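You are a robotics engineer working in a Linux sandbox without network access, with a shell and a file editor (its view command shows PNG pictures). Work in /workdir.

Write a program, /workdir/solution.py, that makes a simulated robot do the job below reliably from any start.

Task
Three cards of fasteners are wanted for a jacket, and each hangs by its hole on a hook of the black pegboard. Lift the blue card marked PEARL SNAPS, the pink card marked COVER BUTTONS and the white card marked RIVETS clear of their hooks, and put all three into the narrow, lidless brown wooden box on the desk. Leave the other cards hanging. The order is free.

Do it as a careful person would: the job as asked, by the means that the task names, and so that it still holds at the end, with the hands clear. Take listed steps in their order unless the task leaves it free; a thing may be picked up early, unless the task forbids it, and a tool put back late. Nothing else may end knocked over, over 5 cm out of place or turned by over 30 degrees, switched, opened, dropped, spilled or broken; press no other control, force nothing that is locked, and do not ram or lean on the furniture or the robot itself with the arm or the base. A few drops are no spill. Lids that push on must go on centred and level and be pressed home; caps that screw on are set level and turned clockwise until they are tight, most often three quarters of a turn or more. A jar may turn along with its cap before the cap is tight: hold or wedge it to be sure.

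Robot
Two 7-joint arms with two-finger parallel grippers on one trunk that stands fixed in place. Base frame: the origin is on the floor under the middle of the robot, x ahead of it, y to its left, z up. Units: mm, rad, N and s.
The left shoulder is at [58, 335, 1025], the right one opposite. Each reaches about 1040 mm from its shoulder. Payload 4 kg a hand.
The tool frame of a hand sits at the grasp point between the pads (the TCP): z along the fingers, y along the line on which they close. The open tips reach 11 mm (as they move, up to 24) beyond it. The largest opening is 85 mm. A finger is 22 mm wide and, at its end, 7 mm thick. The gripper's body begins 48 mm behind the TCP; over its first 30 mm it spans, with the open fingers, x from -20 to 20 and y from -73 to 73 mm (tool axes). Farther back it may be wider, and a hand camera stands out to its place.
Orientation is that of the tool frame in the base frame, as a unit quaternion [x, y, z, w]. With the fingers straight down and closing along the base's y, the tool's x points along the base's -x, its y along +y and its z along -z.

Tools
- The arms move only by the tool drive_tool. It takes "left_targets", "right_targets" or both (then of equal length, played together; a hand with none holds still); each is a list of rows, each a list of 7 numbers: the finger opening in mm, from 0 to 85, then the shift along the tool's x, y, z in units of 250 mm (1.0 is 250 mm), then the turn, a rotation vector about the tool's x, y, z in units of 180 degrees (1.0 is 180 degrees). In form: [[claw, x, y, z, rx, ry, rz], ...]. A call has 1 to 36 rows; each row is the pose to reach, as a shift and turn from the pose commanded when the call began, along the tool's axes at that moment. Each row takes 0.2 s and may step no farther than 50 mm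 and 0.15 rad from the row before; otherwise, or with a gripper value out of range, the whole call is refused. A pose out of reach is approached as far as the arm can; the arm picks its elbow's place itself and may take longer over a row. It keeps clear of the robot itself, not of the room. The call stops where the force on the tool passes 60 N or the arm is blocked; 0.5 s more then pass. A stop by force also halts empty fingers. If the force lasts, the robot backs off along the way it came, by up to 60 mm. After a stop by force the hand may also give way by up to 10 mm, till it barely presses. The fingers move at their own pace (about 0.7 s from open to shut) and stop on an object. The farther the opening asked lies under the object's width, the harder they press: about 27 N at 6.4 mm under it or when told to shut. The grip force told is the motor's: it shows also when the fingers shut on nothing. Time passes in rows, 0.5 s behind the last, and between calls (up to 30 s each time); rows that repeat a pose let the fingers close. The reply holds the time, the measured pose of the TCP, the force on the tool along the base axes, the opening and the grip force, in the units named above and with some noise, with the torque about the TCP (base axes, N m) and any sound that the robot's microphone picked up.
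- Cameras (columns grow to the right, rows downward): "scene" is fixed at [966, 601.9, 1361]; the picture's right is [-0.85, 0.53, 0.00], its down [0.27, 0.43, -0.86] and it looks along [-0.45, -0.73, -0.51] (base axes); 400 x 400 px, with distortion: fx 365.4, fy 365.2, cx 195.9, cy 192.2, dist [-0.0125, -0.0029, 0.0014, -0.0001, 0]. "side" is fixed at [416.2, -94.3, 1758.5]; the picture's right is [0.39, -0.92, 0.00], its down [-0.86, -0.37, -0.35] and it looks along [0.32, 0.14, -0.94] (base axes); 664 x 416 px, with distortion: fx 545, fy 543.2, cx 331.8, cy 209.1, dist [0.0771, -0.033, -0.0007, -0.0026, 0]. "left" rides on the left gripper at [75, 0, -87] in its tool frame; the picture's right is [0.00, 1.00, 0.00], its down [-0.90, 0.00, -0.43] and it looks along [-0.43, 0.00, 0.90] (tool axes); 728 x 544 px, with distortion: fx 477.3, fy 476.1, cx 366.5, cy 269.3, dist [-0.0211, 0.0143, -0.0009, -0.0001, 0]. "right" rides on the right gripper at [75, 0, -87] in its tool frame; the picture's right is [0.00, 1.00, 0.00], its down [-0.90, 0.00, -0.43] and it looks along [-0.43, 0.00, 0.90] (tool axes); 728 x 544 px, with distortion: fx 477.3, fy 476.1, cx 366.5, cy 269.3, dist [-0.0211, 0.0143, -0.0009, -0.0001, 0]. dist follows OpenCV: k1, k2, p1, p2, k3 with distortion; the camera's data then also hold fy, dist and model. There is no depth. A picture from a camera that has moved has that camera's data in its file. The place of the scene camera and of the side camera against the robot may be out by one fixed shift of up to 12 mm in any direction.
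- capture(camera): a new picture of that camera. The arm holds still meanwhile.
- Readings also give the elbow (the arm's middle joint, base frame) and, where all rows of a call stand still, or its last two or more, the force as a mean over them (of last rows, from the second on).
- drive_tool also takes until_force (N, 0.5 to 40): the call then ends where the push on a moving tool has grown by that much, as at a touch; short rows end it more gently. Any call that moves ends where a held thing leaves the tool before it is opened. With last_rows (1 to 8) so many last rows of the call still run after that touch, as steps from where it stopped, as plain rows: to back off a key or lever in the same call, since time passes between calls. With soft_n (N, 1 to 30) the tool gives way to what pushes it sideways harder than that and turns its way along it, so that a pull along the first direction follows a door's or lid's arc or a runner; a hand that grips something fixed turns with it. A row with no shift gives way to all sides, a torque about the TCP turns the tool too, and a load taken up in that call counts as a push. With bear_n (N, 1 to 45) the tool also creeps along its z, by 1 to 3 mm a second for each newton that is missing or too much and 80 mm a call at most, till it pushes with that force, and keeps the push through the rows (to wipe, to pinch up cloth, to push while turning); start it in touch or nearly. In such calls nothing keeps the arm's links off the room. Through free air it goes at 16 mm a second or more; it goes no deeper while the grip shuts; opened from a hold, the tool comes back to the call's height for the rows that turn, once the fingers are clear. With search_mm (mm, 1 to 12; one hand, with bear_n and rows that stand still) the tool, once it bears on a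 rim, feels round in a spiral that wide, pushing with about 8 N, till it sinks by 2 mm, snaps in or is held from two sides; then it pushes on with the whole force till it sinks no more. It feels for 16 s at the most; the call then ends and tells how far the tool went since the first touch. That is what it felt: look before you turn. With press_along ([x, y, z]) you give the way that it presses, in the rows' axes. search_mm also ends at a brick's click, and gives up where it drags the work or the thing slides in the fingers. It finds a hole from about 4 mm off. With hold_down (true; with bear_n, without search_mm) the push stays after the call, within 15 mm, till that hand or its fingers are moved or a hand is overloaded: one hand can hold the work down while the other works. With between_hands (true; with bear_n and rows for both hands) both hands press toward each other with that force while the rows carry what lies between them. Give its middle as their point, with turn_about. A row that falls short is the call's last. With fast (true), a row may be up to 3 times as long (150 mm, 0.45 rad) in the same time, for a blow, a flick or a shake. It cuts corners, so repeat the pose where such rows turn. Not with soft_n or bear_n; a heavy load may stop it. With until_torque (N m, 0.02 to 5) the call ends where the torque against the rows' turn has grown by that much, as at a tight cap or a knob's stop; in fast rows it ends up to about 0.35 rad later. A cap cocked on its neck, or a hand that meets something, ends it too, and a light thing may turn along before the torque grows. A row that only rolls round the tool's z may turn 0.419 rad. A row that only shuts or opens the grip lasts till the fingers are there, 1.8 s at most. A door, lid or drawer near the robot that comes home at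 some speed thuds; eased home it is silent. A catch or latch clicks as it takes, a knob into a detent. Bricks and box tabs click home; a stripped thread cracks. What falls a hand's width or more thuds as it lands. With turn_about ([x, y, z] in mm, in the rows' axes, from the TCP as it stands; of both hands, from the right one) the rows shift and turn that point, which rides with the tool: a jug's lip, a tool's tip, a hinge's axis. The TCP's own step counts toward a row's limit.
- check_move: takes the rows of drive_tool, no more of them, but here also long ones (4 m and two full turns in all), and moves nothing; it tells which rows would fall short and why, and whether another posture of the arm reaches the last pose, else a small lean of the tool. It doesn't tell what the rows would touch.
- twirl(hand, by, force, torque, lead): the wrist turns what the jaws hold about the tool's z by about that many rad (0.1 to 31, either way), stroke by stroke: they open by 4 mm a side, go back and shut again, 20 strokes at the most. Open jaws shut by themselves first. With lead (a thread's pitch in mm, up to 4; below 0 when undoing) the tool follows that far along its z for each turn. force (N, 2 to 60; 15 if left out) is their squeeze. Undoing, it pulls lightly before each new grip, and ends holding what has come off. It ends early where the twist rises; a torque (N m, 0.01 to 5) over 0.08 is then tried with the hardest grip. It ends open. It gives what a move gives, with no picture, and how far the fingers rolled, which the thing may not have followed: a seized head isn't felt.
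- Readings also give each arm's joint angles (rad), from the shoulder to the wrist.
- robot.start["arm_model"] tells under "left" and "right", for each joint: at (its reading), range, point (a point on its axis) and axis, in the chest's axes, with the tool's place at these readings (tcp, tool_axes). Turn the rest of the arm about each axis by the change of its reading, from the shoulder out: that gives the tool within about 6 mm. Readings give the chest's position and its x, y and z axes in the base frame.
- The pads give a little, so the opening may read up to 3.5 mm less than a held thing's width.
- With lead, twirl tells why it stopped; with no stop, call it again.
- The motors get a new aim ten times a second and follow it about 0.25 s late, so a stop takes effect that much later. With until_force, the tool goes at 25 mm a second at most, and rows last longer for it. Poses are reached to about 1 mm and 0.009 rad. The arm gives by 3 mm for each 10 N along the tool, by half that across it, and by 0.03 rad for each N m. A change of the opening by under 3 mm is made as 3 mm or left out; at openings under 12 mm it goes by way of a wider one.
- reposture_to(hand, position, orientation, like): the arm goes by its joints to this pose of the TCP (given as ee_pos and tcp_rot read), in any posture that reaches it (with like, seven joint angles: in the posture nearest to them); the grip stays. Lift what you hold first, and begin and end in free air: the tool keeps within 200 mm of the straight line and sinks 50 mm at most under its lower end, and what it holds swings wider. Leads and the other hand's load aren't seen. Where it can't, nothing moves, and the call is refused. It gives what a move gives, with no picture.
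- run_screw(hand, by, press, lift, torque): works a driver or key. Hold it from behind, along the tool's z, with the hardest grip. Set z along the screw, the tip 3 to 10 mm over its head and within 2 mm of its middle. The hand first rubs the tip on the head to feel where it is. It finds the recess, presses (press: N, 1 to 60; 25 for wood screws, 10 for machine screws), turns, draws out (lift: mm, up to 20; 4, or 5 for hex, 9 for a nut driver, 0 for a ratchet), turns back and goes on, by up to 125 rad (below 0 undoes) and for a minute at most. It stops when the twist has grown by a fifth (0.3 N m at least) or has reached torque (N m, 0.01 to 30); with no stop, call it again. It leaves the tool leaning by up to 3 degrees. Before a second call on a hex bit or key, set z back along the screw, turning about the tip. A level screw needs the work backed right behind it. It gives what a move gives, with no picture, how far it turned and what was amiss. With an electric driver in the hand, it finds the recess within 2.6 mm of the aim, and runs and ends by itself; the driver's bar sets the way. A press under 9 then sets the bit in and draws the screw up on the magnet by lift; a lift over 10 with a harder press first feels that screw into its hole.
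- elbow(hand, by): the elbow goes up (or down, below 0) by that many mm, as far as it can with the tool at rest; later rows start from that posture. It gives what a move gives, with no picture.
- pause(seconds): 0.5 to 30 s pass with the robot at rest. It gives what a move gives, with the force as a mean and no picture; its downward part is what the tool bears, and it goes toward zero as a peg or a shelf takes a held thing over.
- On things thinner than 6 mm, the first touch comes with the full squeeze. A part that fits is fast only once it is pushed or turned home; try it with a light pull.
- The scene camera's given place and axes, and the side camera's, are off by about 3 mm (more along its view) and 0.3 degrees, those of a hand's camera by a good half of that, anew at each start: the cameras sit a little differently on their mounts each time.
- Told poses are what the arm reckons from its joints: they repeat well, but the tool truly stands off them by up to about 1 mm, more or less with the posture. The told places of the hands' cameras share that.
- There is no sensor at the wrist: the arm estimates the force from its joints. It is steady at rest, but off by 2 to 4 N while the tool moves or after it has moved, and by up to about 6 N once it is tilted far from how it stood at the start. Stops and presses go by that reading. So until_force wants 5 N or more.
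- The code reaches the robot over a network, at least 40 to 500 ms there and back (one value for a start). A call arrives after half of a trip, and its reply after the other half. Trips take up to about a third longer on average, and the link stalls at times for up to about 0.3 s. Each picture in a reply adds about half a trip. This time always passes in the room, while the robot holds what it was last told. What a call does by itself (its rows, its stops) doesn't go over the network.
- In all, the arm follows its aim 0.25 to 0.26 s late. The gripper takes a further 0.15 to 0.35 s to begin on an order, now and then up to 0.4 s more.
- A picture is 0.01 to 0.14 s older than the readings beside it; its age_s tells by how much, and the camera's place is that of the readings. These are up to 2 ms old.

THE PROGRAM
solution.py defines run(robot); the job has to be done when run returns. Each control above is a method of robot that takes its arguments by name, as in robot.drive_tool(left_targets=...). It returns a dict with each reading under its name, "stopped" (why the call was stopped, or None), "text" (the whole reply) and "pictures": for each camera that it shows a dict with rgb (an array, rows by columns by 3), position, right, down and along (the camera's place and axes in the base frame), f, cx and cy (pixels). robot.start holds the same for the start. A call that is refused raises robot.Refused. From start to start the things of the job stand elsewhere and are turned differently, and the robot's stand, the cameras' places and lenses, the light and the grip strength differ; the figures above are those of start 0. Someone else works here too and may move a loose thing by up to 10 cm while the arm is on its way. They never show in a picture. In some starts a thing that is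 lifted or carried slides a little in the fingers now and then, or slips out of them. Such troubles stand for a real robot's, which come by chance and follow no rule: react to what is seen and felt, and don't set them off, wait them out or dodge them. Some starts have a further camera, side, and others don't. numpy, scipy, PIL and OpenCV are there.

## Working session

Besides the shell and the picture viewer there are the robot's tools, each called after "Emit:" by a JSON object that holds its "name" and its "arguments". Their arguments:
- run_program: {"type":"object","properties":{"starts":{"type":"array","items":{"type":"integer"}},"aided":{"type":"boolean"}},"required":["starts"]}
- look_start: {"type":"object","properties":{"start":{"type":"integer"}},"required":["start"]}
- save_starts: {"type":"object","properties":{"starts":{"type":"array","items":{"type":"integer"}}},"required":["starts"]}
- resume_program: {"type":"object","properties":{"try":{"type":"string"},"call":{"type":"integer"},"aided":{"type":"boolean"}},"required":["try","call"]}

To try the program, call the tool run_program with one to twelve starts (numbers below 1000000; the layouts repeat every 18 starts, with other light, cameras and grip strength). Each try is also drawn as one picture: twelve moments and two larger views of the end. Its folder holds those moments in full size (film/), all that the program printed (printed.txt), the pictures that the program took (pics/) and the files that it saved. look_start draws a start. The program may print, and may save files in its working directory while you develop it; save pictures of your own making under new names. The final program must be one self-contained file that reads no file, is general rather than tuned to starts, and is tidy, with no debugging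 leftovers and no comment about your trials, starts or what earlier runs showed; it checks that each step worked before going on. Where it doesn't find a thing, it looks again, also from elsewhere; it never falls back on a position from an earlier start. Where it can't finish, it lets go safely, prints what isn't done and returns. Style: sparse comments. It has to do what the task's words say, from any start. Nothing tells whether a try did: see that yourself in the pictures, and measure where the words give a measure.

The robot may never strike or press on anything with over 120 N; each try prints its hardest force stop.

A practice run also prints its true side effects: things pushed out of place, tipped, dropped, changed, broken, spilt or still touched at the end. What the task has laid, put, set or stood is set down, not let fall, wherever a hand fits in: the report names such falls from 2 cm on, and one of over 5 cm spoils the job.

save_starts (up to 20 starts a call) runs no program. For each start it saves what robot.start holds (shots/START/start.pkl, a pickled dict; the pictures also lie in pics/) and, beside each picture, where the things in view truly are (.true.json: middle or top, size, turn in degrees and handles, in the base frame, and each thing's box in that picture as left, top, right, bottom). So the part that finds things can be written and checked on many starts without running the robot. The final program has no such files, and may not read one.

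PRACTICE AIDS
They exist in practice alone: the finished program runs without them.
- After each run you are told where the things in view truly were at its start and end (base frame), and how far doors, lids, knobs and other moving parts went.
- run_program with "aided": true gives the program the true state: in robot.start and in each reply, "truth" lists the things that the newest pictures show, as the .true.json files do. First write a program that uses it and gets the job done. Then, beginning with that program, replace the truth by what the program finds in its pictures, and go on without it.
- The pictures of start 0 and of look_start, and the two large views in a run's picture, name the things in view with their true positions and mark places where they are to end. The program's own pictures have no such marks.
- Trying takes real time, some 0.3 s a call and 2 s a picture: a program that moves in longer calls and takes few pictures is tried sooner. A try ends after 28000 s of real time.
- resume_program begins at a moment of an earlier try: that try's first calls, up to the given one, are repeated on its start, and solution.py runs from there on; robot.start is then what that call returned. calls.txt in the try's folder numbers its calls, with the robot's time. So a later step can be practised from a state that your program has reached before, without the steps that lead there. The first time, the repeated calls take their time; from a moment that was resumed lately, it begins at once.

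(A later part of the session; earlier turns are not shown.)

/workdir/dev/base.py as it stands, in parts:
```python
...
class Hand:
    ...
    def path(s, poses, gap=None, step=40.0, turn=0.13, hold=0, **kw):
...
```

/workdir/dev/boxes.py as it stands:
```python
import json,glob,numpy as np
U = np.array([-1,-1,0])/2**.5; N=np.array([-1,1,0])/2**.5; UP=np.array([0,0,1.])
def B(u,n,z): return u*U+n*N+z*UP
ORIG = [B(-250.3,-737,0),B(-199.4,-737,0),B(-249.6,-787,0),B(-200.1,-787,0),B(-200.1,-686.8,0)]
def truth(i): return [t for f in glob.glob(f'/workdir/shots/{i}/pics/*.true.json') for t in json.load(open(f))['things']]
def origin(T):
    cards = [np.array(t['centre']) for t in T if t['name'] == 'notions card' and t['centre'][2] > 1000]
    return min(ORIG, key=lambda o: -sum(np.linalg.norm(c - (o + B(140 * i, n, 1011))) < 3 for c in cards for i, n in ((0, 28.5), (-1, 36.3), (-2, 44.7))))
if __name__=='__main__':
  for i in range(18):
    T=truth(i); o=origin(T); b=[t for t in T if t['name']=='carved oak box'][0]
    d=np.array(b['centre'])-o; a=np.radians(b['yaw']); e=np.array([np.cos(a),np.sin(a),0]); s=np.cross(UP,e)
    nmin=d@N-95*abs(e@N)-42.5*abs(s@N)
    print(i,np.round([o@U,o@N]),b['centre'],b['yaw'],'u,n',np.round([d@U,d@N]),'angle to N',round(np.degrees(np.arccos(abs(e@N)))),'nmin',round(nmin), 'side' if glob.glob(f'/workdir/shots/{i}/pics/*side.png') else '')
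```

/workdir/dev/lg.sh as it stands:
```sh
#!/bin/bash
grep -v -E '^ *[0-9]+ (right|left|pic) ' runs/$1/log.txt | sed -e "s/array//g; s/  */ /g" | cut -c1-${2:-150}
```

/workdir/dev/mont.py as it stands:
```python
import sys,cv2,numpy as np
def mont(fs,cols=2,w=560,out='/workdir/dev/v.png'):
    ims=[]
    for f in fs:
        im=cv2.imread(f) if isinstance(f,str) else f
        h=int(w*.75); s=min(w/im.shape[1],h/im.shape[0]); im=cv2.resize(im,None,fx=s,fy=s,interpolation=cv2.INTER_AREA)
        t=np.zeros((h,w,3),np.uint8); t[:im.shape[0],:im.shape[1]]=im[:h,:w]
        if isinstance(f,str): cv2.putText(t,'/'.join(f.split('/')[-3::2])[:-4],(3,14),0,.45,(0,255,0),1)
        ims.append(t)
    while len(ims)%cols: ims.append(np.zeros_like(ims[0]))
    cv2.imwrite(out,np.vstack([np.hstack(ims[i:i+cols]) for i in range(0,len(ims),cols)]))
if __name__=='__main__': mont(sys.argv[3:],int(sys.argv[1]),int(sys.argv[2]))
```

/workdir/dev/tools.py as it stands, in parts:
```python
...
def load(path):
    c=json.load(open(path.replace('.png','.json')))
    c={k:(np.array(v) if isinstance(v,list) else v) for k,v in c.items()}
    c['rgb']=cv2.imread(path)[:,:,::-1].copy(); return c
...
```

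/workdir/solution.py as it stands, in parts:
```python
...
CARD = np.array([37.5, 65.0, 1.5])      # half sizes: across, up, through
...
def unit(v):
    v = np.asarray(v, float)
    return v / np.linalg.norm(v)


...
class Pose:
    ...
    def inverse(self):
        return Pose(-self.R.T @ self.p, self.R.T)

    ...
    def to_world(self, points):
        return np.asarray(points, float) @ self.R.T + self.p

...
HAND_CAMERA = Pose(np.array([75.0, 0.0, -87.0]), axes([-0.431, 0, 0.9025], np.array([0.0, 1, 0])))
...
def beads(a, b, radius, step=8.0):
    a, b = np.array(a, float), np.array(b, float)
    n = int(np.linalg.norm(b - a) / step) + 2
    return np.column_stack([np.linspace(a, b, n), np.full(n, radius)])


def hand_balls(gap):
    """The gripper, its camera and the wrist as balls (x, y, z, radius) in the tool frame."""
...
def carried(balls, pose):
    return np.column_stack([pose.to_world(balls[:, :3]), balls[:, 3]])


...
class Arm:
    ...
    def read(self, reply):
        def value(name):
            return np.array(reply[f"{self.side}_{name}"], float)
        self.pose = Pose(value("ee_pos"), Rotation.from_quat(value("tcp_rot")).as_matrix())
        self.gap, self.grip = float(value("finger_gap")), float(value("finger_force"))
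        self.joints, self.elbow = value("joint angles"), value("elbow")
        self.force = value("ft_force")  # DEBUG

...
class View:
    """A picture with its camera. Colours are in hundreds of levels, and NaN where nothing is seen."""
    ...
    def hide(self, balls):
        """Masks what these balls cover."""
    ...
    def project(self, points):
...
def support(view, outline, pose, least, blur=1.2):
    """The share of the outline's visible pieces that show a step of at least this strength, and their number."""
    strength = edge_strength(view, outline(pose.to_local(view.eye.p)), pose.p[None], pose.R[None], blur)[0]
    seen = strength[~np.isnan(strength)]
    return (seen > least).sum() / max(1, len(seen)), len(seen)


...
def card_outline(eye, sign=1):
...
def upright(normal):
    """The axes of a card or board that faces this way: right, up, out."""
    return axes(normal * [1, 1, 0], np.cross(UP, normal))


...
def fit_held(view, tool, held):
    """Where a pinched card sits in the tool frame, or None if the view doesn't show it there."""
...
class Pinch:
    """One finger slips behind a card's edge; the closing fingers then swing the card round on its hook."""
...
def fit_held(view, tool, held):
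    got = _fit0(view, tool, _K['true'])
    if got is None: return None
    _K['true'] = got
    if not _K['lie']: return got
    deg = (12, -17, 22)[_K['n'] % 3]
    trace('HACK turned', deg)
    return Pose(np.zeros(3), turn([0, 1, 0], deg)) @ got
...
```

```bash
cd /workdir; cat dev/fake2.py | head -120; cat dev/tools.py | head -60; head -c 1500 runs/044_start5006/pics/112_left.json; echo; sed -n 100,125p runs/044_start5006/calls.txt | cut -c1-200
```

```text
# kinematic stand-in with perception stubs, to shake out logic and planning errors offline
import os, pickle, json, glob, sys, numpy as np, math, time, traceback
from scipy.spatial.transform import Rotation
sys.path.insert(0,'/workdir/dev')
from boxes import truth,origin,B,U,N
S={'__name__':'sol'}; exec(compile(open(os.environ.get('SOL','/workdir/solution.py')).read(),'/workdir/solution.py','exec'),S)
Pose,UP,turn=S['Pose'],S['UP'],S['turn']
np.set_printoptions(precision=1,suppress=True,linewidth=200)
class Fake:
    class Refused(Exception): pass
    def __init__(s,i,box=None):
        s.start=pickle.load(open(f'/workdir/shots/{i}/start.pkl','rb'))
        s.st=dict(s.start); s.arms={k:S['Arm'](s,k) for k in ('left','right')}
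        T=truth(i%18); s.board=Pose(origin(T),np.column_stack([U,UP,N]))
        b=[t for t in T if t['name']=='carved oak box'][0]; s.box=Pose(np.array(b['centre'])+[0,0,.5],turn(UP,b['yaw']))
        if box is not None: s.box=Pose(s.board.to_world([box[0],793.5,box[1]]),turn(UP,box[2]))
        s.cards={t:Pose(s.board.to_world([u,z,n]),s.board.R) for t,u,z,n in (('PEARL SNAPS',0,1011,28.5),('COVER BUTTONS',-140,1011,36.3),('RIVETS',-280,1011,44.7),('a',140,1011,45),('b',-420,1011,28),('c',140,852,30))}
        bl=S['block']; s.things={'sew':[bl(s.board,[-395,760,402],[-245,890,752])],'mach':[bl(s.board,[-800,760,440],[-410,1075,620])],
          'board':[bl(s.board,[-900,0,-100],[900,2000,0])],'tray':[bl(s.board,[-900,1108,0],[240,1285,83])],'nb':[bl(s.cards['a'],-S['CARD'],S['CARD'])]}
        s.least={}; s.pics=0; s.calls=0
    def drive_tool(s,left_targets=None,right_targets=None,**kw):
        k='left' if left_targets else 'right'; rows=np.array(left_targets or right_targets); a=s.arms[k]
        assert len(rows)<=36; s.calls+=1
        last=prev=base=a.aim
        for r in rows:
            p=base@Pose(r[1:4]*250,Rotation.from_rotvec(r[4:]*math.pi).as_matrix())
            d,an=prev.apart(p); assert d<=50 and an<=.15,(d,an); prev=p
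            for t in (.34,.67,1): a.joints=s.ik(k,a.joints,last.blend(p,t))
            last=p; q=a.joints; pts=s.fk(k,q)[2]; e,w=pts[3],pts[5]; a.pose,a.elbow=p,e
            if k=='right':
                s.least['j6']=min(s.least.get('j6',9),round(float(q[5]),2)); s.least['sw']=[round(f(x,a.swivel()),2) for f,x in zip((min,max),s.least.get('sw',(9,-9)))]
                sl=np.minimum(q-np.array(s.start['arm_model'][k]['range'])[:,0],a.limits[:,1]-q); s.least['lim']=min(s.least.get('lim',(9,0)),(round(float(sl.min()),2),int(sl.argmin())+1)); s.least['j1']=max(s.least.get('j1',0),round(abs(float(q[0])),2))
            balls=np.vstack([S['carried'](S['hand_balls'](r[0]),p),S['beads'](e,w,55,40)]); s.least['elb']=min(s.least.get('elb',999),round(S['clearance'](np.array([[*e,70]]),s.things['tray'])))
            for n,b in s.things.items(): s.least[n]=min(s.least.get(n,999),round(S['clearance'](balls,b)))
        a.aim=p; s.st['t']+=.2*len(rows)+.7; g=max(3,rows[-1][0])
        s.st.update({k+'_ee_pos':p.p,k+'_tcp_rot':Rotation.from_matrix(p.R).as_quat(),k+'_joint angles':q,k+'_elbow':e,k+'_finger_gap':g,k+'_finger_force':25 if g==3 else 0})
        return dict(s.st)
    def fk(s,k,q):
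        M=s.start['arm_model'][k]; R=np.eye(3); t=np.array(s.start['chest position'],float); ps=[];ax=[]
        P,A=np.array(M['point']),np.array(M['axis'])
        for p,a,r in zip(P,A,Rotation.from_rotvec(A*(q-M['at'])[:,None]).as_matrix()):
            ps.append(R@p+t); ax.append(R@a); t=t+R@(p-r@p); R=R@r
        return R@M['tcp']+t,R@np.array(M['tool_axes']).T,np.array(ps),np.array(ax)
    def jac(s,k,q,pose):
        a,B,ps,ax=s.fk(k,q)
        return np.vstack([np.cross(ax,a-ps).T/1000,ax.T]),np.r_[(pose.p-a)/1000,Rotation.from_matrix(pose.R@B.T).as_rotvec()]
    def ik(s,k,q,pose):
        for _ in range(2):
            J,e=s.jac(k,q,pose); q=q+J.T@np.linalg.solve(J@J.T+1e-5*np.eye(6),e)
        return q
    def elbow(s,hand,by):
        a=s.arms[hand]; s.calls+=1; s.st['t']+=1.5; s.least['elbows']=s.least.get('elbows',0)+1; a.pose=a.aim; z0=a.elbow[2]
        for _ in range(60):
            n=np.linalg.svd(s.jac(hand,a.joints,a.aim)[0])[2][-1]*.04
            q=max((s.ik(hand,a.joints+d,a.aim) for d in (n,-n)),key=lambda q:s.fk(hand,q)[2][3,2]); e=s.fk(hand,q)[2][3]
            if e[2]<a.elbow[2]+.6 or e[2]>z0+by or np.any(np.abs(q)>a.limits[:,1]-.03): break
            a.joints,a.elbow=q,e
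        s.st.update({hand+'_joint angles':a.joints,hand+'_elbow':a.elbow}); return dict(s.st)
    def reposture_to(s,hand,position,orientation,like):
        a=s.arms[hand]; s.calls+=1; s.st['t']+=10; goal=Pose(np.array(position),Rotation.from_quat(orientation).as_matrix()); q1=np.array(like)
        for _ in range(5): q1=s.ik(hand,q1,goal)
        ex=[];room=[]
        for t in np.linspace(0,1,30):
            p,R,pts,_=s.fk(hand,a.joints+(q1-a.joints)*t); ex.append(p-goal.p)
            balls=np.vstack([S['carried'](S['hand_balls'](85),Pose(p,R)),S['beads'](pts[3],pts[5],55,40)]); room.append(S['clearance'](balls,s.things['board']+s.things['tray']))
        s.least['REPOST']=(round(np.linalg.norm(ex,axis=1).max()),round(np.min(ex,0)[2]),round(min(room)))
        a.joints,a.aim,a.pose,a.elbow=q1,goal,goal,pts[3]
        s.st.update({hand+'_joint angles':q1,hand+'_elbow':a.elbow,hand+'_ee_pos':goal.p,hand+'_tcp_rot':orientation}); return dict(s.st)
    def capture(s,camera):
        s.pics+=1; e=s.arms[camera].aim@S['HAND_CAMERA']; pic=dict(s.start['pictures'][camera],position=e.p,right=e.R[:,0],down=e.R[:,1],along=e.R[:,2])
        return dict(s.st,pictures={camera:pic})
def stubs(f):
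    S.update(mount_error=lambda *a:np.zeros(3),find_cards=lambda v:list(f.cards.values()),
      title_of=lambda v,c,l:next((t for t,p in f.cards.items() if p is c and len(t)>1),None),
      fit_hanging=lambda v,c,s:c,support=lambda *a:(1,20),board_behind=lambda v,c,R:Pose(c.p-N*f.board.to_local(c.p)[2],f.board.R),
      find_box=lambda *a:(f.box,np.float64(.8)),fit_box=lambda *a:f.box,box_score=lambda *a:.8,fit_held=lambda v,t,h:h)
    def colour(v,b): return np.array([len(f.cards),0.])
    S.update(tint_inside=colour,box_unmoved=lambda *a:True)
    if 'fetch0' not in S: S['fetch0']=S['Job'].fetch
    def fetch(s,title):
        S['fetch0'](s,title); f.cards.pop(title); f.last=S['WANTED'][title]
    S['Job'].fetch=fetch
def one(i,box=None,quiet=True):
    out=[]
    S['trace']=(lambda *a: out.append(a)) if quiet else print
    S['print']=lambda *a,**k: k or out.append(('PRINT',*a))
    f=Fake(i,box); stubs(f); t=time.time()
    try: S['run'](f)
    except Exception: traceback.print_exc()
    print(i,box or '',round(f.st['t']),'s',f.pics,f.calls,'cpu',round(time.time()-t),*[f'{k}={v}' for k,v in f.least.items()],[(*a[1].__dict__.values(),round(a[2])) for a in out if a[0]=='laying'][:1],[str(a[1])[-24:] for a in out if a[0]=='PRINT' or 'trouble' in a[0]],flush=True)
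if __name__=='__main__':
    for i in map(int,sys.argv[2:]): one(i,None,sys.argv[1]=='q')
import json, numpy as np, cv2
U = np.array([-1,-1,0])/2**.5; N=np.array([-1,1,0])/2**.5
def load(path):
    c=json.load(open(path.replace('.png','.json')))
    c={k:(np.array(v) if isinstance(v,list) else v) for k,v in c.items()}
    c['rgb']=cv2.imread(path)[:,:,::-1].copy(); return c
def K(c): return np.array([[c['f'],0,c['cx']],[0,c['fy'],c['cy']],[0,0,1.]])
def ray(c,px):
    x,y=cv2.undistortPoints(np.array([[px]],float),K(c),c['dist'])[0,0]
    d=c['along']+x*c['right']+y*c['down']; return d/np.linalg.norm(d)
def tri(obs):
    A=np.zeros((3,3));b=np.zeros(3)
    for c,px in obs:
        d=ray(c,px);M=np.eye(3)-np.outer(d,d);A+=M;b+=M@c['position']
    p=np.linalg.solve(A,b)
    e=[np.linalg.norm(np.cross(p-c['position'],ray(c,px))) for c,px in obs]
    return p,np.round(e,1)
def unz(p): return np.round([p@U,p@N,p[2]],1)
def onplane(c,px,n,d):
    r=ray(c,px); return c['position']+r*(d-c['position']@n)/(r@n)
def crop(path,x0,y0,w,h,k=5,gamma=1):
    im=cv2.imread(path)[y0:y0+h,x0:x0+w]
    im=(255*(im/255.)**gamma).astype(np.uint8)
    im=cv2.resize(im,None,fx=k,fy=k,interpolation=cv2.INTER_CUBIC)
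    for x in range((x0+19)//20*20,x0+w,20):
        X=int((x-x0+.5)*k);cv2.line(im,(X,0),(X,8),(0,255,0),1);cv2.putText(im,str(x),(X-12,20),0,.4,(0,255,0),1)
    for y in range((y0+19)//20*20,y0+h,20):
        Y=int((y-y0+.5)*k);cv2.line(im,(0,Y),(8,Y),(0,255,0),1);cv2.putText(im,str(y),(10,Y+4),0,.4,(0,255,0),1)
    return im
{"position": [538.5, 364.8, 1290.3], "right": [-0.8389, -0.5443, 0.0053], "down": [-0.3459, 0.5256, -0.7772], "along": [0.4203, -0.6538, -0.6291], "f": 477.3, "cx": 366.5, "cy": 269.3, "fy": 476.1, "dist": [-0.0211, 0.0143, -0.0009, -0.0001, 0], "model": "radial", "age_s": 0.017}
100 170.3 s drive_tool
101 172.6 s drive_tool
102 173.8 s drive_tool
103 175.3 s drive_tool
104 177.6 s drive_tool
105 177.6 s capture
106 177.7 s capture
107 179.5 s drive_tool
108 181.6 s drive_tool
109 183.6 s drive_tool
110 185.6 s drive_tool
111 185.7 s capture
112 188.5 s drive_tool
113 188.6 s capture
114 190.2 s drive_tool
115 191.8 s drive_tool
116 193.7 s drive_tool
117 198.1 s drive_tool
118 199.4 s drive_tool
119 201.6 s drive_tool
120 202.7 s drive_tool
121 203.8 s drive_tool
122 203.8 s capture
123 206.5 s drive_tool
124 208.5 s drive_tool
125 210.2 s drive_tool
```

```bash
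cd /workdir; ls runs/041_start5005/pics/*.png | tr '\n' ' ' | sed 's#runs/041_start5005/pics/##g'; echo; cat runs/041_start5005/printed.txt; grep -n -c . runs/041_start5005/calls.txt; grep -v drive_tool runs/041_start5005/calls.txt | tr '\n' ';'; echo; cat runs/043_start5005/printed.txt | head -30; dev/lg.sh 043_start5005 | head -40
```

```text
000_left.png 000_right.png 000_scene.png 000_side.png 006_left.png 014_left.png 015_right.png 022_right.png 025_right.png 038_left.png 047_left.png 050_left.png 061_left.png 062_right.png 069_right.png 071_right.png 084_left.png 091_left.png 099_left.png 100_right.png 103_left.png 110_left.png 111_right.png 115_left.png 121_left.png 122_right.png 129_right.png 133_right.png 135_right.png 137_right.png 139_right.png 142_right.png 145_left.png 146_right.png 149_right.png 151_right.png 154_right.png 156_right.png 158_right.png 160_right.png 163_left.png 164_right.png 168_right.png 170_right.png 172_right.png 174_right.png 176_right.png 179_right.png 182_left.png 183_right.png 186_right.png 188_right.png 190_right.png 193_right.png 195_right.png 197_right.png 200_left.png 201_right.png 204_right.png 206_right.png 209_right.png 211_right.png 213_right.png 215_right.png 218_left.png 219_right.png 225_right.png 227_right.png 237_left.png 243_left.png 246_left.png 253_left.png 255_right.png 
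COVER BUTTONS: the hand did not get where it should
Not in the box: COVER BUTTONS
218
5 7.4 s capture;11 24.8 s capture;12 25.2 s capture;17 34.1 s capture;19 40.2 s capture;28 61.5 s elbow;29 61.6 s capture;31 65.9 s elbow;36 75.2 s capture;38 80.2 s capture;44 91.0 s elbow;46 94.8 s elbow;47 95.0 s capture;48 95.3 s capture;53 104.3 s capture;55 107.2 s capture;64 127.4 s elbow;65 127.6 s capture;71 139.4 s capture;77 152.4 s capture;78 152.7 s capture;81 160.1 s capture;87 171.3 s capture;88 171.6 s capture;91 179.0 s capture;96 189.2 s capture;97 189.5 s capture;103 202.0 s capture;105 206.6 s elbow;106 206.8 s capture;108 209.3 s capture;110 212.1 s capture;112 214.0 s capture;114 216.5 s capture;117 220.2 s capture;118 220.5 s capture;121 224.1 s capture;123 226.7 s capture;125 229.3 s capture;127 232.1 s capture;129 234.7 s capture;131 237.2 s capture;134 241.0 s capture;135 241.3 s capture;138 244.6 s capture;140 246.4 s capture;142 249.0 s capture;144 251.8 s capture;146 253.7 s capture;148 256.2 s capture;151 259.2 s capture;152 259.4 s capture;155 263.4 s capture;157 265.2 s capture;159 267.7 s capture;161 270.5 s capture;163 272.3 s capture;165 274.8 s capture;168 277.8 s capture;169 278.1 s capture;172 281.9 s capture;174 284.5 s capture;176 287.0 s capture;178 290.0 s capture;180 292.2 s capture;182 294.1 s capture;185 297.0 s capture;186 297.3 s capture;191 306.1 s capture;193 309.2 s capture;202 325.7 s capture;208 337.8 s capture;210 342.7 s capture;217 355.6 s capture;218 355.9 s capture;
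t 143.8
right_ee_pos [735.2, -85.2, 857.5]
right_tcp_rot [0.719, -0.618, 0.317, 0.031]
right_ft_force [-1.9, -1.2, 1.2]
right_finger_gap 3.2
right_finger_force 32.9
stopped stopped in row 18 (right hand): the force on the tool changed by as much as was asked; the commanded pose now lies on the row's line, as far along as the tool got
t: 143.8 | left_ee_pos: [562.4, 309.1, 1191.9] | left_tcp_rot: [0.669, -0.451, 0.491, 0.33] | left_ft_force: [2.0, -0.8, -2.5] | left_ft_torque: [-0.13, 0.01, 0.11] | left_finger_gap: 85.2 | left_finger_force: 0.1 | left_joint angles: [-0.988, 0.515, -0.646, 1.522, -0.991, 
{'name': 'notions card', 'centre': [731.0, -70.0, 785.0], 'size': [75.0, 3.0, 130.0], 'yaw': -165.0, 'tilt': 90, 'foot_top_z': [768.0, 803.0]}
{'name': 'carved oak box', 'centre': [733.0, -75.0, 793.0], 'size': [190.0, 85.0, 67.0], 'yaw': -75.0, 'tilt': 0, 'foot_top_z': [760.0, 827.0]}
{'name': 'notions card', 'centre': [748.0, -78.0, 819.0], 'size': [75.0, 3.0, 130.0], 'yaw': 167.0, 'tilt': 100, 'foot_top_z': [773.0, 865.0]}grep: runs/043_start5005/log.txt: No such file or directory
```

```bash
cd /workdir; P=runs/041_start5005/pics; python3 - <<'E'
import cv2,sys
sys.path.insert(0,'dev')
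from mont import mont
P='runs/041_start5005/pics/'
ims=[]
for n in ('038','047','050','084','091','099','103','110','115'):
    im=cv2.imread(P+n+'_left.png'); c=im[40:400,180:660].copy(); cv2.putText(c,n,(3,16),0,.6,(0,255,0),1); ims.append(c)
mont(ims,3,500)
E
```

```text
(no output)
```

View /workdir/dev/v.png

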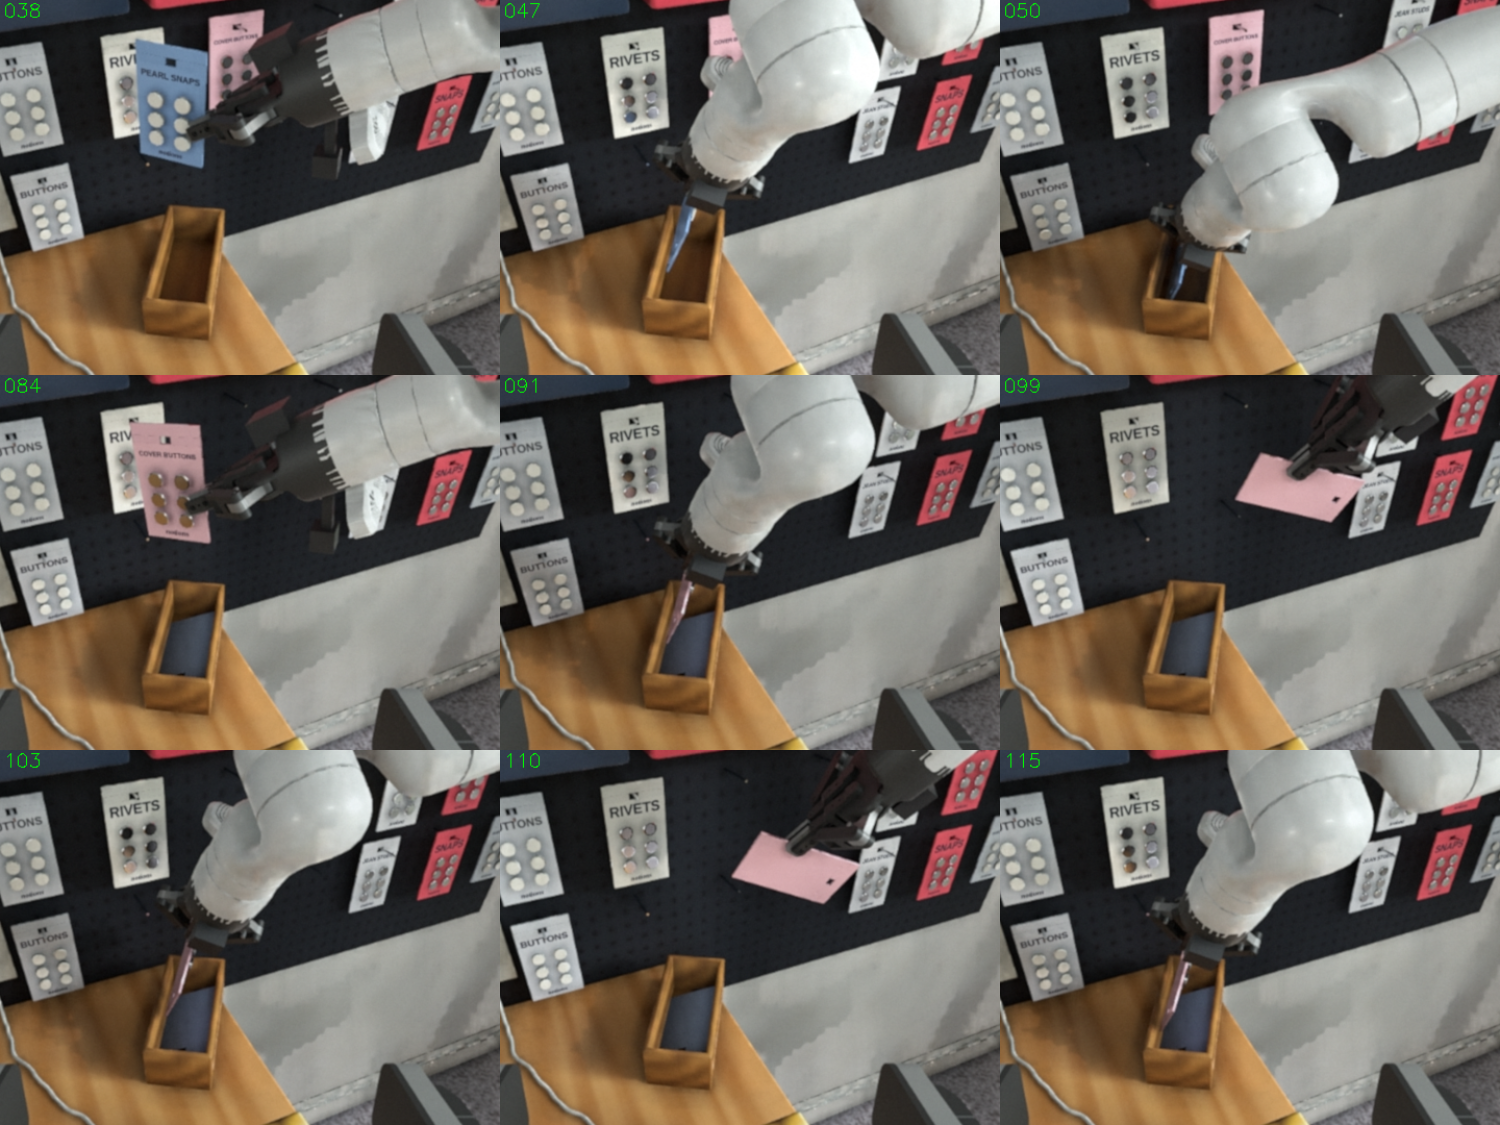

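```bash
cd /workdir; grep -n "" runs/044_start5006/log.txt | sed -n '1,12p' | cut -c1-260; head -c 600 runs/044_start5006/truth.jsonl; echo; for d in runs/*/; do [ -f $d/truth.jsonl ] && echo -n "$(basename $d) "; done; echo; ls shots | wc -l; ls shots | tr '\n' ' ' | cut -c1-900; nproc
```

```text
1:   1 left 1.3 [ 428.4  165.6 1190.9] off 1.1 0.003 [-0.06  0.3  -0.73  1.11  0.2   1.8   2.54] sw 0.33 [0.  0.7 0.1] 85.1 0.2 
2:   1 left 3.1 [ 362.5  195.5 1147.7] off 0.4 0.003 [-0.46  0.2  -0.61  1.46 -0.34  1.7   2.42] sw 0.18 [-1.6 -0.4  1. ] 85.1 0.0 
3:   1 left 4.8 [ 420.4  210.3 1160. ] off 0.9 0.005 [-0.66  0.27 -0.46  1.58 -0.72  1.62  2.2 ] sw 0.17 [-2.  -1.8  1.9] 85.1 0.1 
4:   1 left 6.6 [ 562.4  309.  1191.9] off 0.7 0.003 [-0.81  0.46 -0.35  1.53 -1.11  1.5   1.96] sw 0.20 [-2.1 -1.6  2.8] 85.1 0.1 
5:   1 pic ['left'] ['stopped', 'text', 'taken', 'truth', 'pictures']
6:   2 survey 7 [None, 'RIVETS', 'COVER BUTTONS', 'PEARL SNAPS'] [ 640.69 -472.14 1065.65] [-0.71  0.7   0.  ]
7:   2 right 9.2 [ 251.8 -555.1 1121.3] off 0.6 0.003 [-0.9  -0.04 -0.03  1.66  0.    1.52 -2.27] sw 0.02 [-0.5  2.3 -0.5] 85.1 0.1 
8:   3 box guess [824.97 -75.88 793.5 ] 0.52
9:   3 right 12.3 [ 306.  -477.  1093.5] off 0.6 0.005 [-0.69 -0.15 -0.16  1.85  0.02  1.32 -1.73] sw -0.02 [-1.   0.7  0.1] 85.1 0.0 
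10:   3 right 14.4 [ 370.9 -377.9 1072.8] off 0.2 0.004 [-0.45 -0.15 -0.31  1.93  0.02  1.13 -1.25] sw -0.06 [-0.2  0.8  0. ] 85.1 0.1 
11:   3 right 16.4 [ 485.4 -257.9 1046. ] off 0.9 0.007 [-0.22  0.1  -0.47  1.82  0.16  0.9  -0.83] sw 0.08 [-0.1 -0.1  0.4] 85.1 0.1 
12:   3 right 19.1 [ 702.7 -117.6 1039.6] off 1.4 0.004 [-0.03  0.56 -0.58  1.42  0.55  0.65 -0.39] sw 0.35 [ 0.3  0.9 -0.2] 85.1 0.1 
{"cam": ["left"], "truth": [{"name": "notions card", "centre": [713.0, -360.0, 1011.0], "size": [75.0, 3.0, 130.0], "yaw": -135.0, "tilt": 2, "foot_top_z": [946.0, 1076.0]}, {"name": "carved oak box", "centre": [826.0, -74.0, 793.0], "size": [190.0, 85.0, 67.0], "yaw": 49.0, "tilt": 0, "foot_top_z": [760.0, 827.0]}, {"name": "notions card", "centre": [806.0, -255.0, 1011.0], "size": [75.0, 3.0, 130.0], "yaw": -135.0, "tilt": 2, "foot_top_z": [946.0, 1076.0]}, {"name": "notions card", "centre": [900.0, -150.0, 1012.0], "size": [75.0, 3.0, 130.0], "yaw": -135.0, "tilt": 2, "foot_top_z": [947.0, 
024_start500 025_start501 025_start502 025_start505 025_start506 025_start511 025_start514 027_start1000 028_start1000 029_start1000 030_start520 030_start523 030_start526 032_start2008 040_start2008 040_start4019 040_start4034 040_start4077 042_start5005 042_start5008 044_start5005 044_start5006 044_start5010 
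193
0 1 10 1000 11 12 13 14 15 16 17 18 19 2 20 2008 2026 2044 22 25 26 27 28 3 300 301 3016 302 303 3034 304 305 3052 306 307 3070 308 3088 309 31 310 3106 311 312 3124 313 314 3142 315 316 3160 317 3178 318 319 3196 320 321 3214 322 323 3232 324 325 3250 326 3268 327 328 3286 329 330 3304 331 332 3322 333 334 3340 335 3358 336 337 338 339 35 4 4000 4001 4002 4003 4004 4005 4006 4007 4008 4009 4010 4011 4012 4013 4014 4015 4016 4017 4018 4019 4020 4021 4022 4023 4024 4025 4026 4027 4028 4029 4030 4031 4032 4033 4034 4035 4036 4037 4038 4039 4040 4041 4042 4043 4044 4045 4046 4047 4048 4049 4050 4051 4052 4053 4054 4055 4056 4057 4058 4059 4060 4061 4062 4063 4064 4065 4066 4067 4068 4069 4070 4071 4072 4073 4074 4075 4076 4077 4078 4079 4080 4081 4082 4083 4084 4085 4086 4087 4088 4089 4090 4091 4092 4093 4094 4095 4096 4097 4098 4099 5 511 6 7 8 9 
2
```

```bash
cd /workdir; cat > dev/h1.py <<'E'
# builds a set of watcher pictures with a held card, from debug logs
import re,glob,os,json,pickle,sys,numpy as np
from scipy.spatial.transform import Rotation
sys.path.insert(0,'/workdir/dev')
from tools import load
S={'__name__':'sol'}; exec(open('/workdir/solution.py').read().split('# dev only')[0],S); S['trace']=lambda *a:0
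Pose=S['Pose']
st=pickle.load(open('/workdir/shots/0/start.pkl','rb'))
def fk(q,k='right'):
    M=st['arm_model'][k]; R=np.eye(3); t=np.array(st['chest position'],float); ps=[]
    P,A=np.array(M['point']),np.array(M['axis'])
    for p,a,r in zip(P,A,Rotation.from_rotvec(A*(q-M['at'])[:,None]).as_matrix()):
        ps.append(R@p+t); t=t+R@(p-r@p); R=R@r
    return R@M['tcp']+t,R@np.array(M['tool_axes']).T,np.array(ps)
num=lambda s:np.array(re.findall(r'-?\d+\.?\d*',s),float)
out=[]
for d in sorted(glob.glob('/workdir/runs/0[1-9]*/')):
    if not os.path.exists(d+'log.txt'): continue
    lefts=sorted(glob.glob(d+'pics/*_left.png'))[1:]
    L=open(d+'log.txt').read().splitlines()
    if sum(" pic ['left']" in l for l in L)!=len(lefts): continue
    n=0; tool=None; tr=[json.loads(l) for l in open(d+'truth.jsonl')] if os.path.exists(d+'truth.jsonl') else None; k=0
    for l in L:
        m=re.match(r' *\d+ (right|left) [\d.]+ \[(.*?)\] off .*?\[(.*?)\]',l)
        if m and m[1]=='right':
            p,R,ps=fk(num(m[3])); tool=Pose(num(m[2]),R); elbow=ps[3]
        if m and m[1]=='left': lt=Pose(num(m[2]),fk(num(m[3]),'left')[1])
        if ' pic [' in l: k+=1
        if " pic ['left']" in l: n+=1
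        if re.match(r' *\d+ held ',l) and "'true'" in l:
            true=num(l.split("'true'")[1]); yt=None
            if tr: yt=min((t for t in tr[k-1]['truth'] if t['name']=='notions card'),key=lambda t:np.linalg.norm(t['centre']-tool.p))
            out.append(dict(f=lefts[n-1],tool=(tool.p,tool.R),elbow=elbow,true=true,t=yt,none='None None' in l,left=(lt.p,lt.R),start=d+'pics/000_left.png'))
pickle.dump(out,open('/workdir/dev/held.pkl','wb')); print(len(out),sum(o['none'] for o in out))
E
python3 dev/h1.py
```

```text
229 41
```

```bash
cd /workdir; cat > dev/h2.py <<'E'
import pickle,sys,numpy as np,math,time,cv2
sys.path.insert(0,'/workdir/dev')
from tools import load
from mont import mont
S={'__name__':'sol'}; exec(open('/workdir/solution.py').read().split('# dev only')[0],S); S['trace']=lambda *a:0
globals().update({k:v for k,v in S.items() if k[0]!='_'})
np.set_printoptions(precision=1,suppress=True,linewidth=200)
D=pickle.load(open('/workdir/dev/held.pkl','rb'))
board=Pose(np.zeros(3),upright(np.array([1.,0,0])))
NOM=Pinch(board,Pose(np.array([36.,0,0]),board.R),46).held
_m={}
def case(o):
    pic=load(o['f']); tool=Pose(*o['tool']); lt=Pose(*o['left'])
    if o['start'] not in _m:
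        c=load(o['start']); e=Pose(c['position'],np.column_stack([c['right'],c['down'],c['along']]))@HAND_CAMERA.inverse()
        _m[o['start']]=0*e.p
    v=View(pic).hide(np.vstack([carried(hand_balls(3),tool),beads(o['elbow'],tool.p-300*tool.R[:,2],55,25)])).hide(carried(hand_balls(85),lt))
    return v,tool
def draw(v,poses,tool,txt=''):
    im=v.rgb[:,:,::-1].copy(); c=v.project(tool.p).astype(int); x0,y0=np.clip(c-[110,70],0,[728-220,544-165]); im=cv2.resize(im[y0:y0+165,x0:x0+220],None,fx=2,fy=2)
    for p,col in poses:
        if p is not None: cv2.polylines(im,[((v.project(p.to_world(CARD*[[-1,-1,0],[1,-1,0],[1,1,0],[-1,1,0]]))-[x0,y0]+.25)*2).round().astype(np.int32)],True,col,1)
    cv2.putText(im,txt,(3,14),0,.45,(0,255,0),1); return im
if __name__=='__main__':
    print(NOM.p,NOM.R)
    ims=[]
    for i,o in enumerate(D):
        v,tool=case(o); h=fit_held(v,tool,NOM)
        if h is None:
            c=tool@NOM; s=support(v,lambda e:card_outline(e,0),c,.12)
            print(i,o['f'][14:].replace('/pics',''),o['none'],o['true'],round(abs(c.R[:,2]@unit(c.p-v.eye.p)),2),np.array(s))
            ims.append(draw(v,[(c,(0,255,0))],tool,str(i)))
        elif np.abs((h.p-o['true'])[[0,2]]).max()>6: print('  BAD',i,o['f'][14:],h.p,o['true'])
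    mont(ims[-30:],6,290)
E
cd dev; time python3 h2.py
```

```text
[-27.    0.   22.3] [[ 0.5 -0.8  0. ]
 [ 0.   0.   1. ]
 [-0.8 -0.5  0. ]]
1 011_start18/037_left.png False [-27.8   0.6  26.4] 0.55 [ 0.3 14. ]
25 014_start19/028_left.png True [-28.5  -0.1  26.7] 0.8 [ 0.1 16. ]
29 014_start20/036_left.png True [-29.5   0.6  24.9] 0.53 [ 0.4 11. ]
31 014_start20/068_left.png True [-28.6   0.2  23.7] 0.52 [ 0.1 11. ]
38 014_start26/036_left.png True [-34.6   1.2  31.9] 0.39 [ 0. 12.]
42 014_start26/096_left.png True [-25.8  -0.7  33.4] 0.38 [ 0. 11.]
57 014_start35/034_left.png True [-29.6   0.8  25.8] 0.78 [ 0.2 16. ]
58 014_start35/069_left.png True [-28.9   0.8  24.6] 0.77 [ 0.2 16. ]
61 016_start44/042_left.png False [-30.3  -0.5  27.9] 0.39 [ 0. 12.]
  BAD 65 016_start44/pics/122_left.png [-33.5   0.   24.8] [-27.4   0.4  23.9]
67 017_start100/044_left.png True [-28.    0.2  29.6] 0.46 [0.4 9. ]
  BAD 89 017_start105/pics/044_left.png [-28.5   0.   35.8] [-30.   -1.6  29.1]
  BAD 90 017_start105/pics/078_left.png [-27.    0.   33.8] [-25.8   1.6  27.1]
  BAD 91 017_start105/pics/083_left.png [-22.    0.   36.3] [-25.3  -1.   29.7]
  BAD 93 017_start105/pics/118_left.png [-21.    0.   35.3] [-24.9  -1.6  26.8]
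94 017_start106/043_left.png True [-29.    0.   26.9] 0.74 [ 0.2 17. ]
96 017_start106/082_left.png True [-28.1  -0.6  23.8] 0.74 [ 0.4 16. ]
104 017_start108/043_left.png True [-27.6   0.3  28.5] 0.41 [ 0.7 13. ]
  BAD 106 017_start108/pics/082_left.png [-25.5   0.   23.3] [-23.2   0.5  30.9]
110 017_start111/046_left.png True [-30.5   1.   25.8] 0.51 [ 0.4 14. ]
112 017_start111/086_left.png True [-28.2   1.1  24.9] 0.51 [ 0.3 14. ]
114 017_start111/123_left.png True [-28.5   1.9  24.2] 0.51 [ 0.2 14. ]
122 017_start114/044_left.png True [-32.    0.4  31.2] 0.38 [ 0.2 13. ]
127 018_start120/036_left.png True [-31.6   0.1  29. ] 0.7 [ 0.5 16. ]
128 018_start120/050_left.png True [-31.5  -0.4  29.4] 0.48 [ 0.3 13. ]
129 018_start120/060_left.png True [-33.5  -0.7  34.4] 0.49 [ 0.5 13. ]
131 018_start120/097_left.png True [-28.   -0.   26.4] 0.48 [ 0.6 14. ]
132 018_start120/109_left.png True [-28.9  -0.1  30.7] 0.48 [ 0.4 12. ]
134 018_start120/168_left.png True [-29.9  -0.7  26.6] 0.44 [ 0.4 11. ]
136 018_start121/041_left.png True [-27.2   1.   23. ] 0.61 [ 0.1 16. ]
138 018_start121/163_left.png False [-25.7   0.3  22.9] 0.57 [ 0.2 15. ]
159 027_start1000/044_left.png True [-30.8  -0.2  27.9] 0.44 [0. 9.]
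163 027_start1000/121_left.png True [-29.1   0.7  24.1] 0.44 [0.2 8. ]
165 030_start520/122_left.png False [14.3  1.1 59.5] 0.72 [ 0. 11.]
166 030_start520/137_left.png True [ 9.  -0.  62.4] 0.4 [ 0. 10.]
171 030_start523/151_left.png False [ 5.   1.1 81.8] 0.62 [ 0. 14.]
172 030_start523/197_left.png False [ 2.1 -1.5 82.4] 0.84 [ 0. 16.]
173 030_start523/233_left.png False [-7.7 -0.9 84.7] 0.84 [ 0. 16.]
174 030_start523/234_left.png False [-7.7 -0.9 84.7] 0.84 [ 0. 16.]
175 030_start523/235_left.png False [-7.7 -0.9 84.7] 0.84 [ 0. 16.]
177 030_start526/070_left.png False [ 2.  -0.3 73.4] 0.59 [ 0. 13.]
181 040_start2008/050_left.png True [-32.4  -0.3  30.2] 0.44 [0.3 9. ]
183 040_start2008/091_left.png True [-28.8  -0.5  24.6] 0.44 [0.4 8. ]
185 040_start2008/128_left.png True [-28.3  -0.1  23.1] 0.44 [0.1 8. ]
193 040_start4034/047_left.png True [-34.   -0.   29.4] 0.53 [ 0.4 11. ]
195 040_start4034/085_left.png True [-30.   -0.4  23.9] 0.52 [ 0.2 11. ]
197 040_start4034/120_left.png True [-29.7  -0.   22.8] 0.52 [ 0.2 11. ]
205 042_start5005/084_left.png False [-24.    1.   28.3] 0.81 [ 0.1 16. ]
211 044_start5005/081_left.png True [-28.3   0.7  25.1] 0.8 [ 0.2 16. ]
214 044_start5006/058_left.png True [-30.8   0.1  31.9] 0.43 [ 0. 11.]
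217 044_start5006/112_left.png True [-27.6   0.5  16.8] 0.74 [ 0.1 16. ]
  BAD 218 044_start5006/pics/120_left.png [-26.5   0.   11.3] [-26.3   0.2  17.6]
220 044_start5006/154_left.png True [-27.3   0.6  27.5] 0.54 [ 0.2 11. ]
222 044_start5010/047_left.png True [-31.3  -0.8  35.2] 0.39 [0. 9.]
226 044_start5010/105_left.png True [-29.9   0.5  23.7] 0.39 [ 0.3 10. ]
real	0m51.317s
user	0m46.661s
sys	0m6.203s
```

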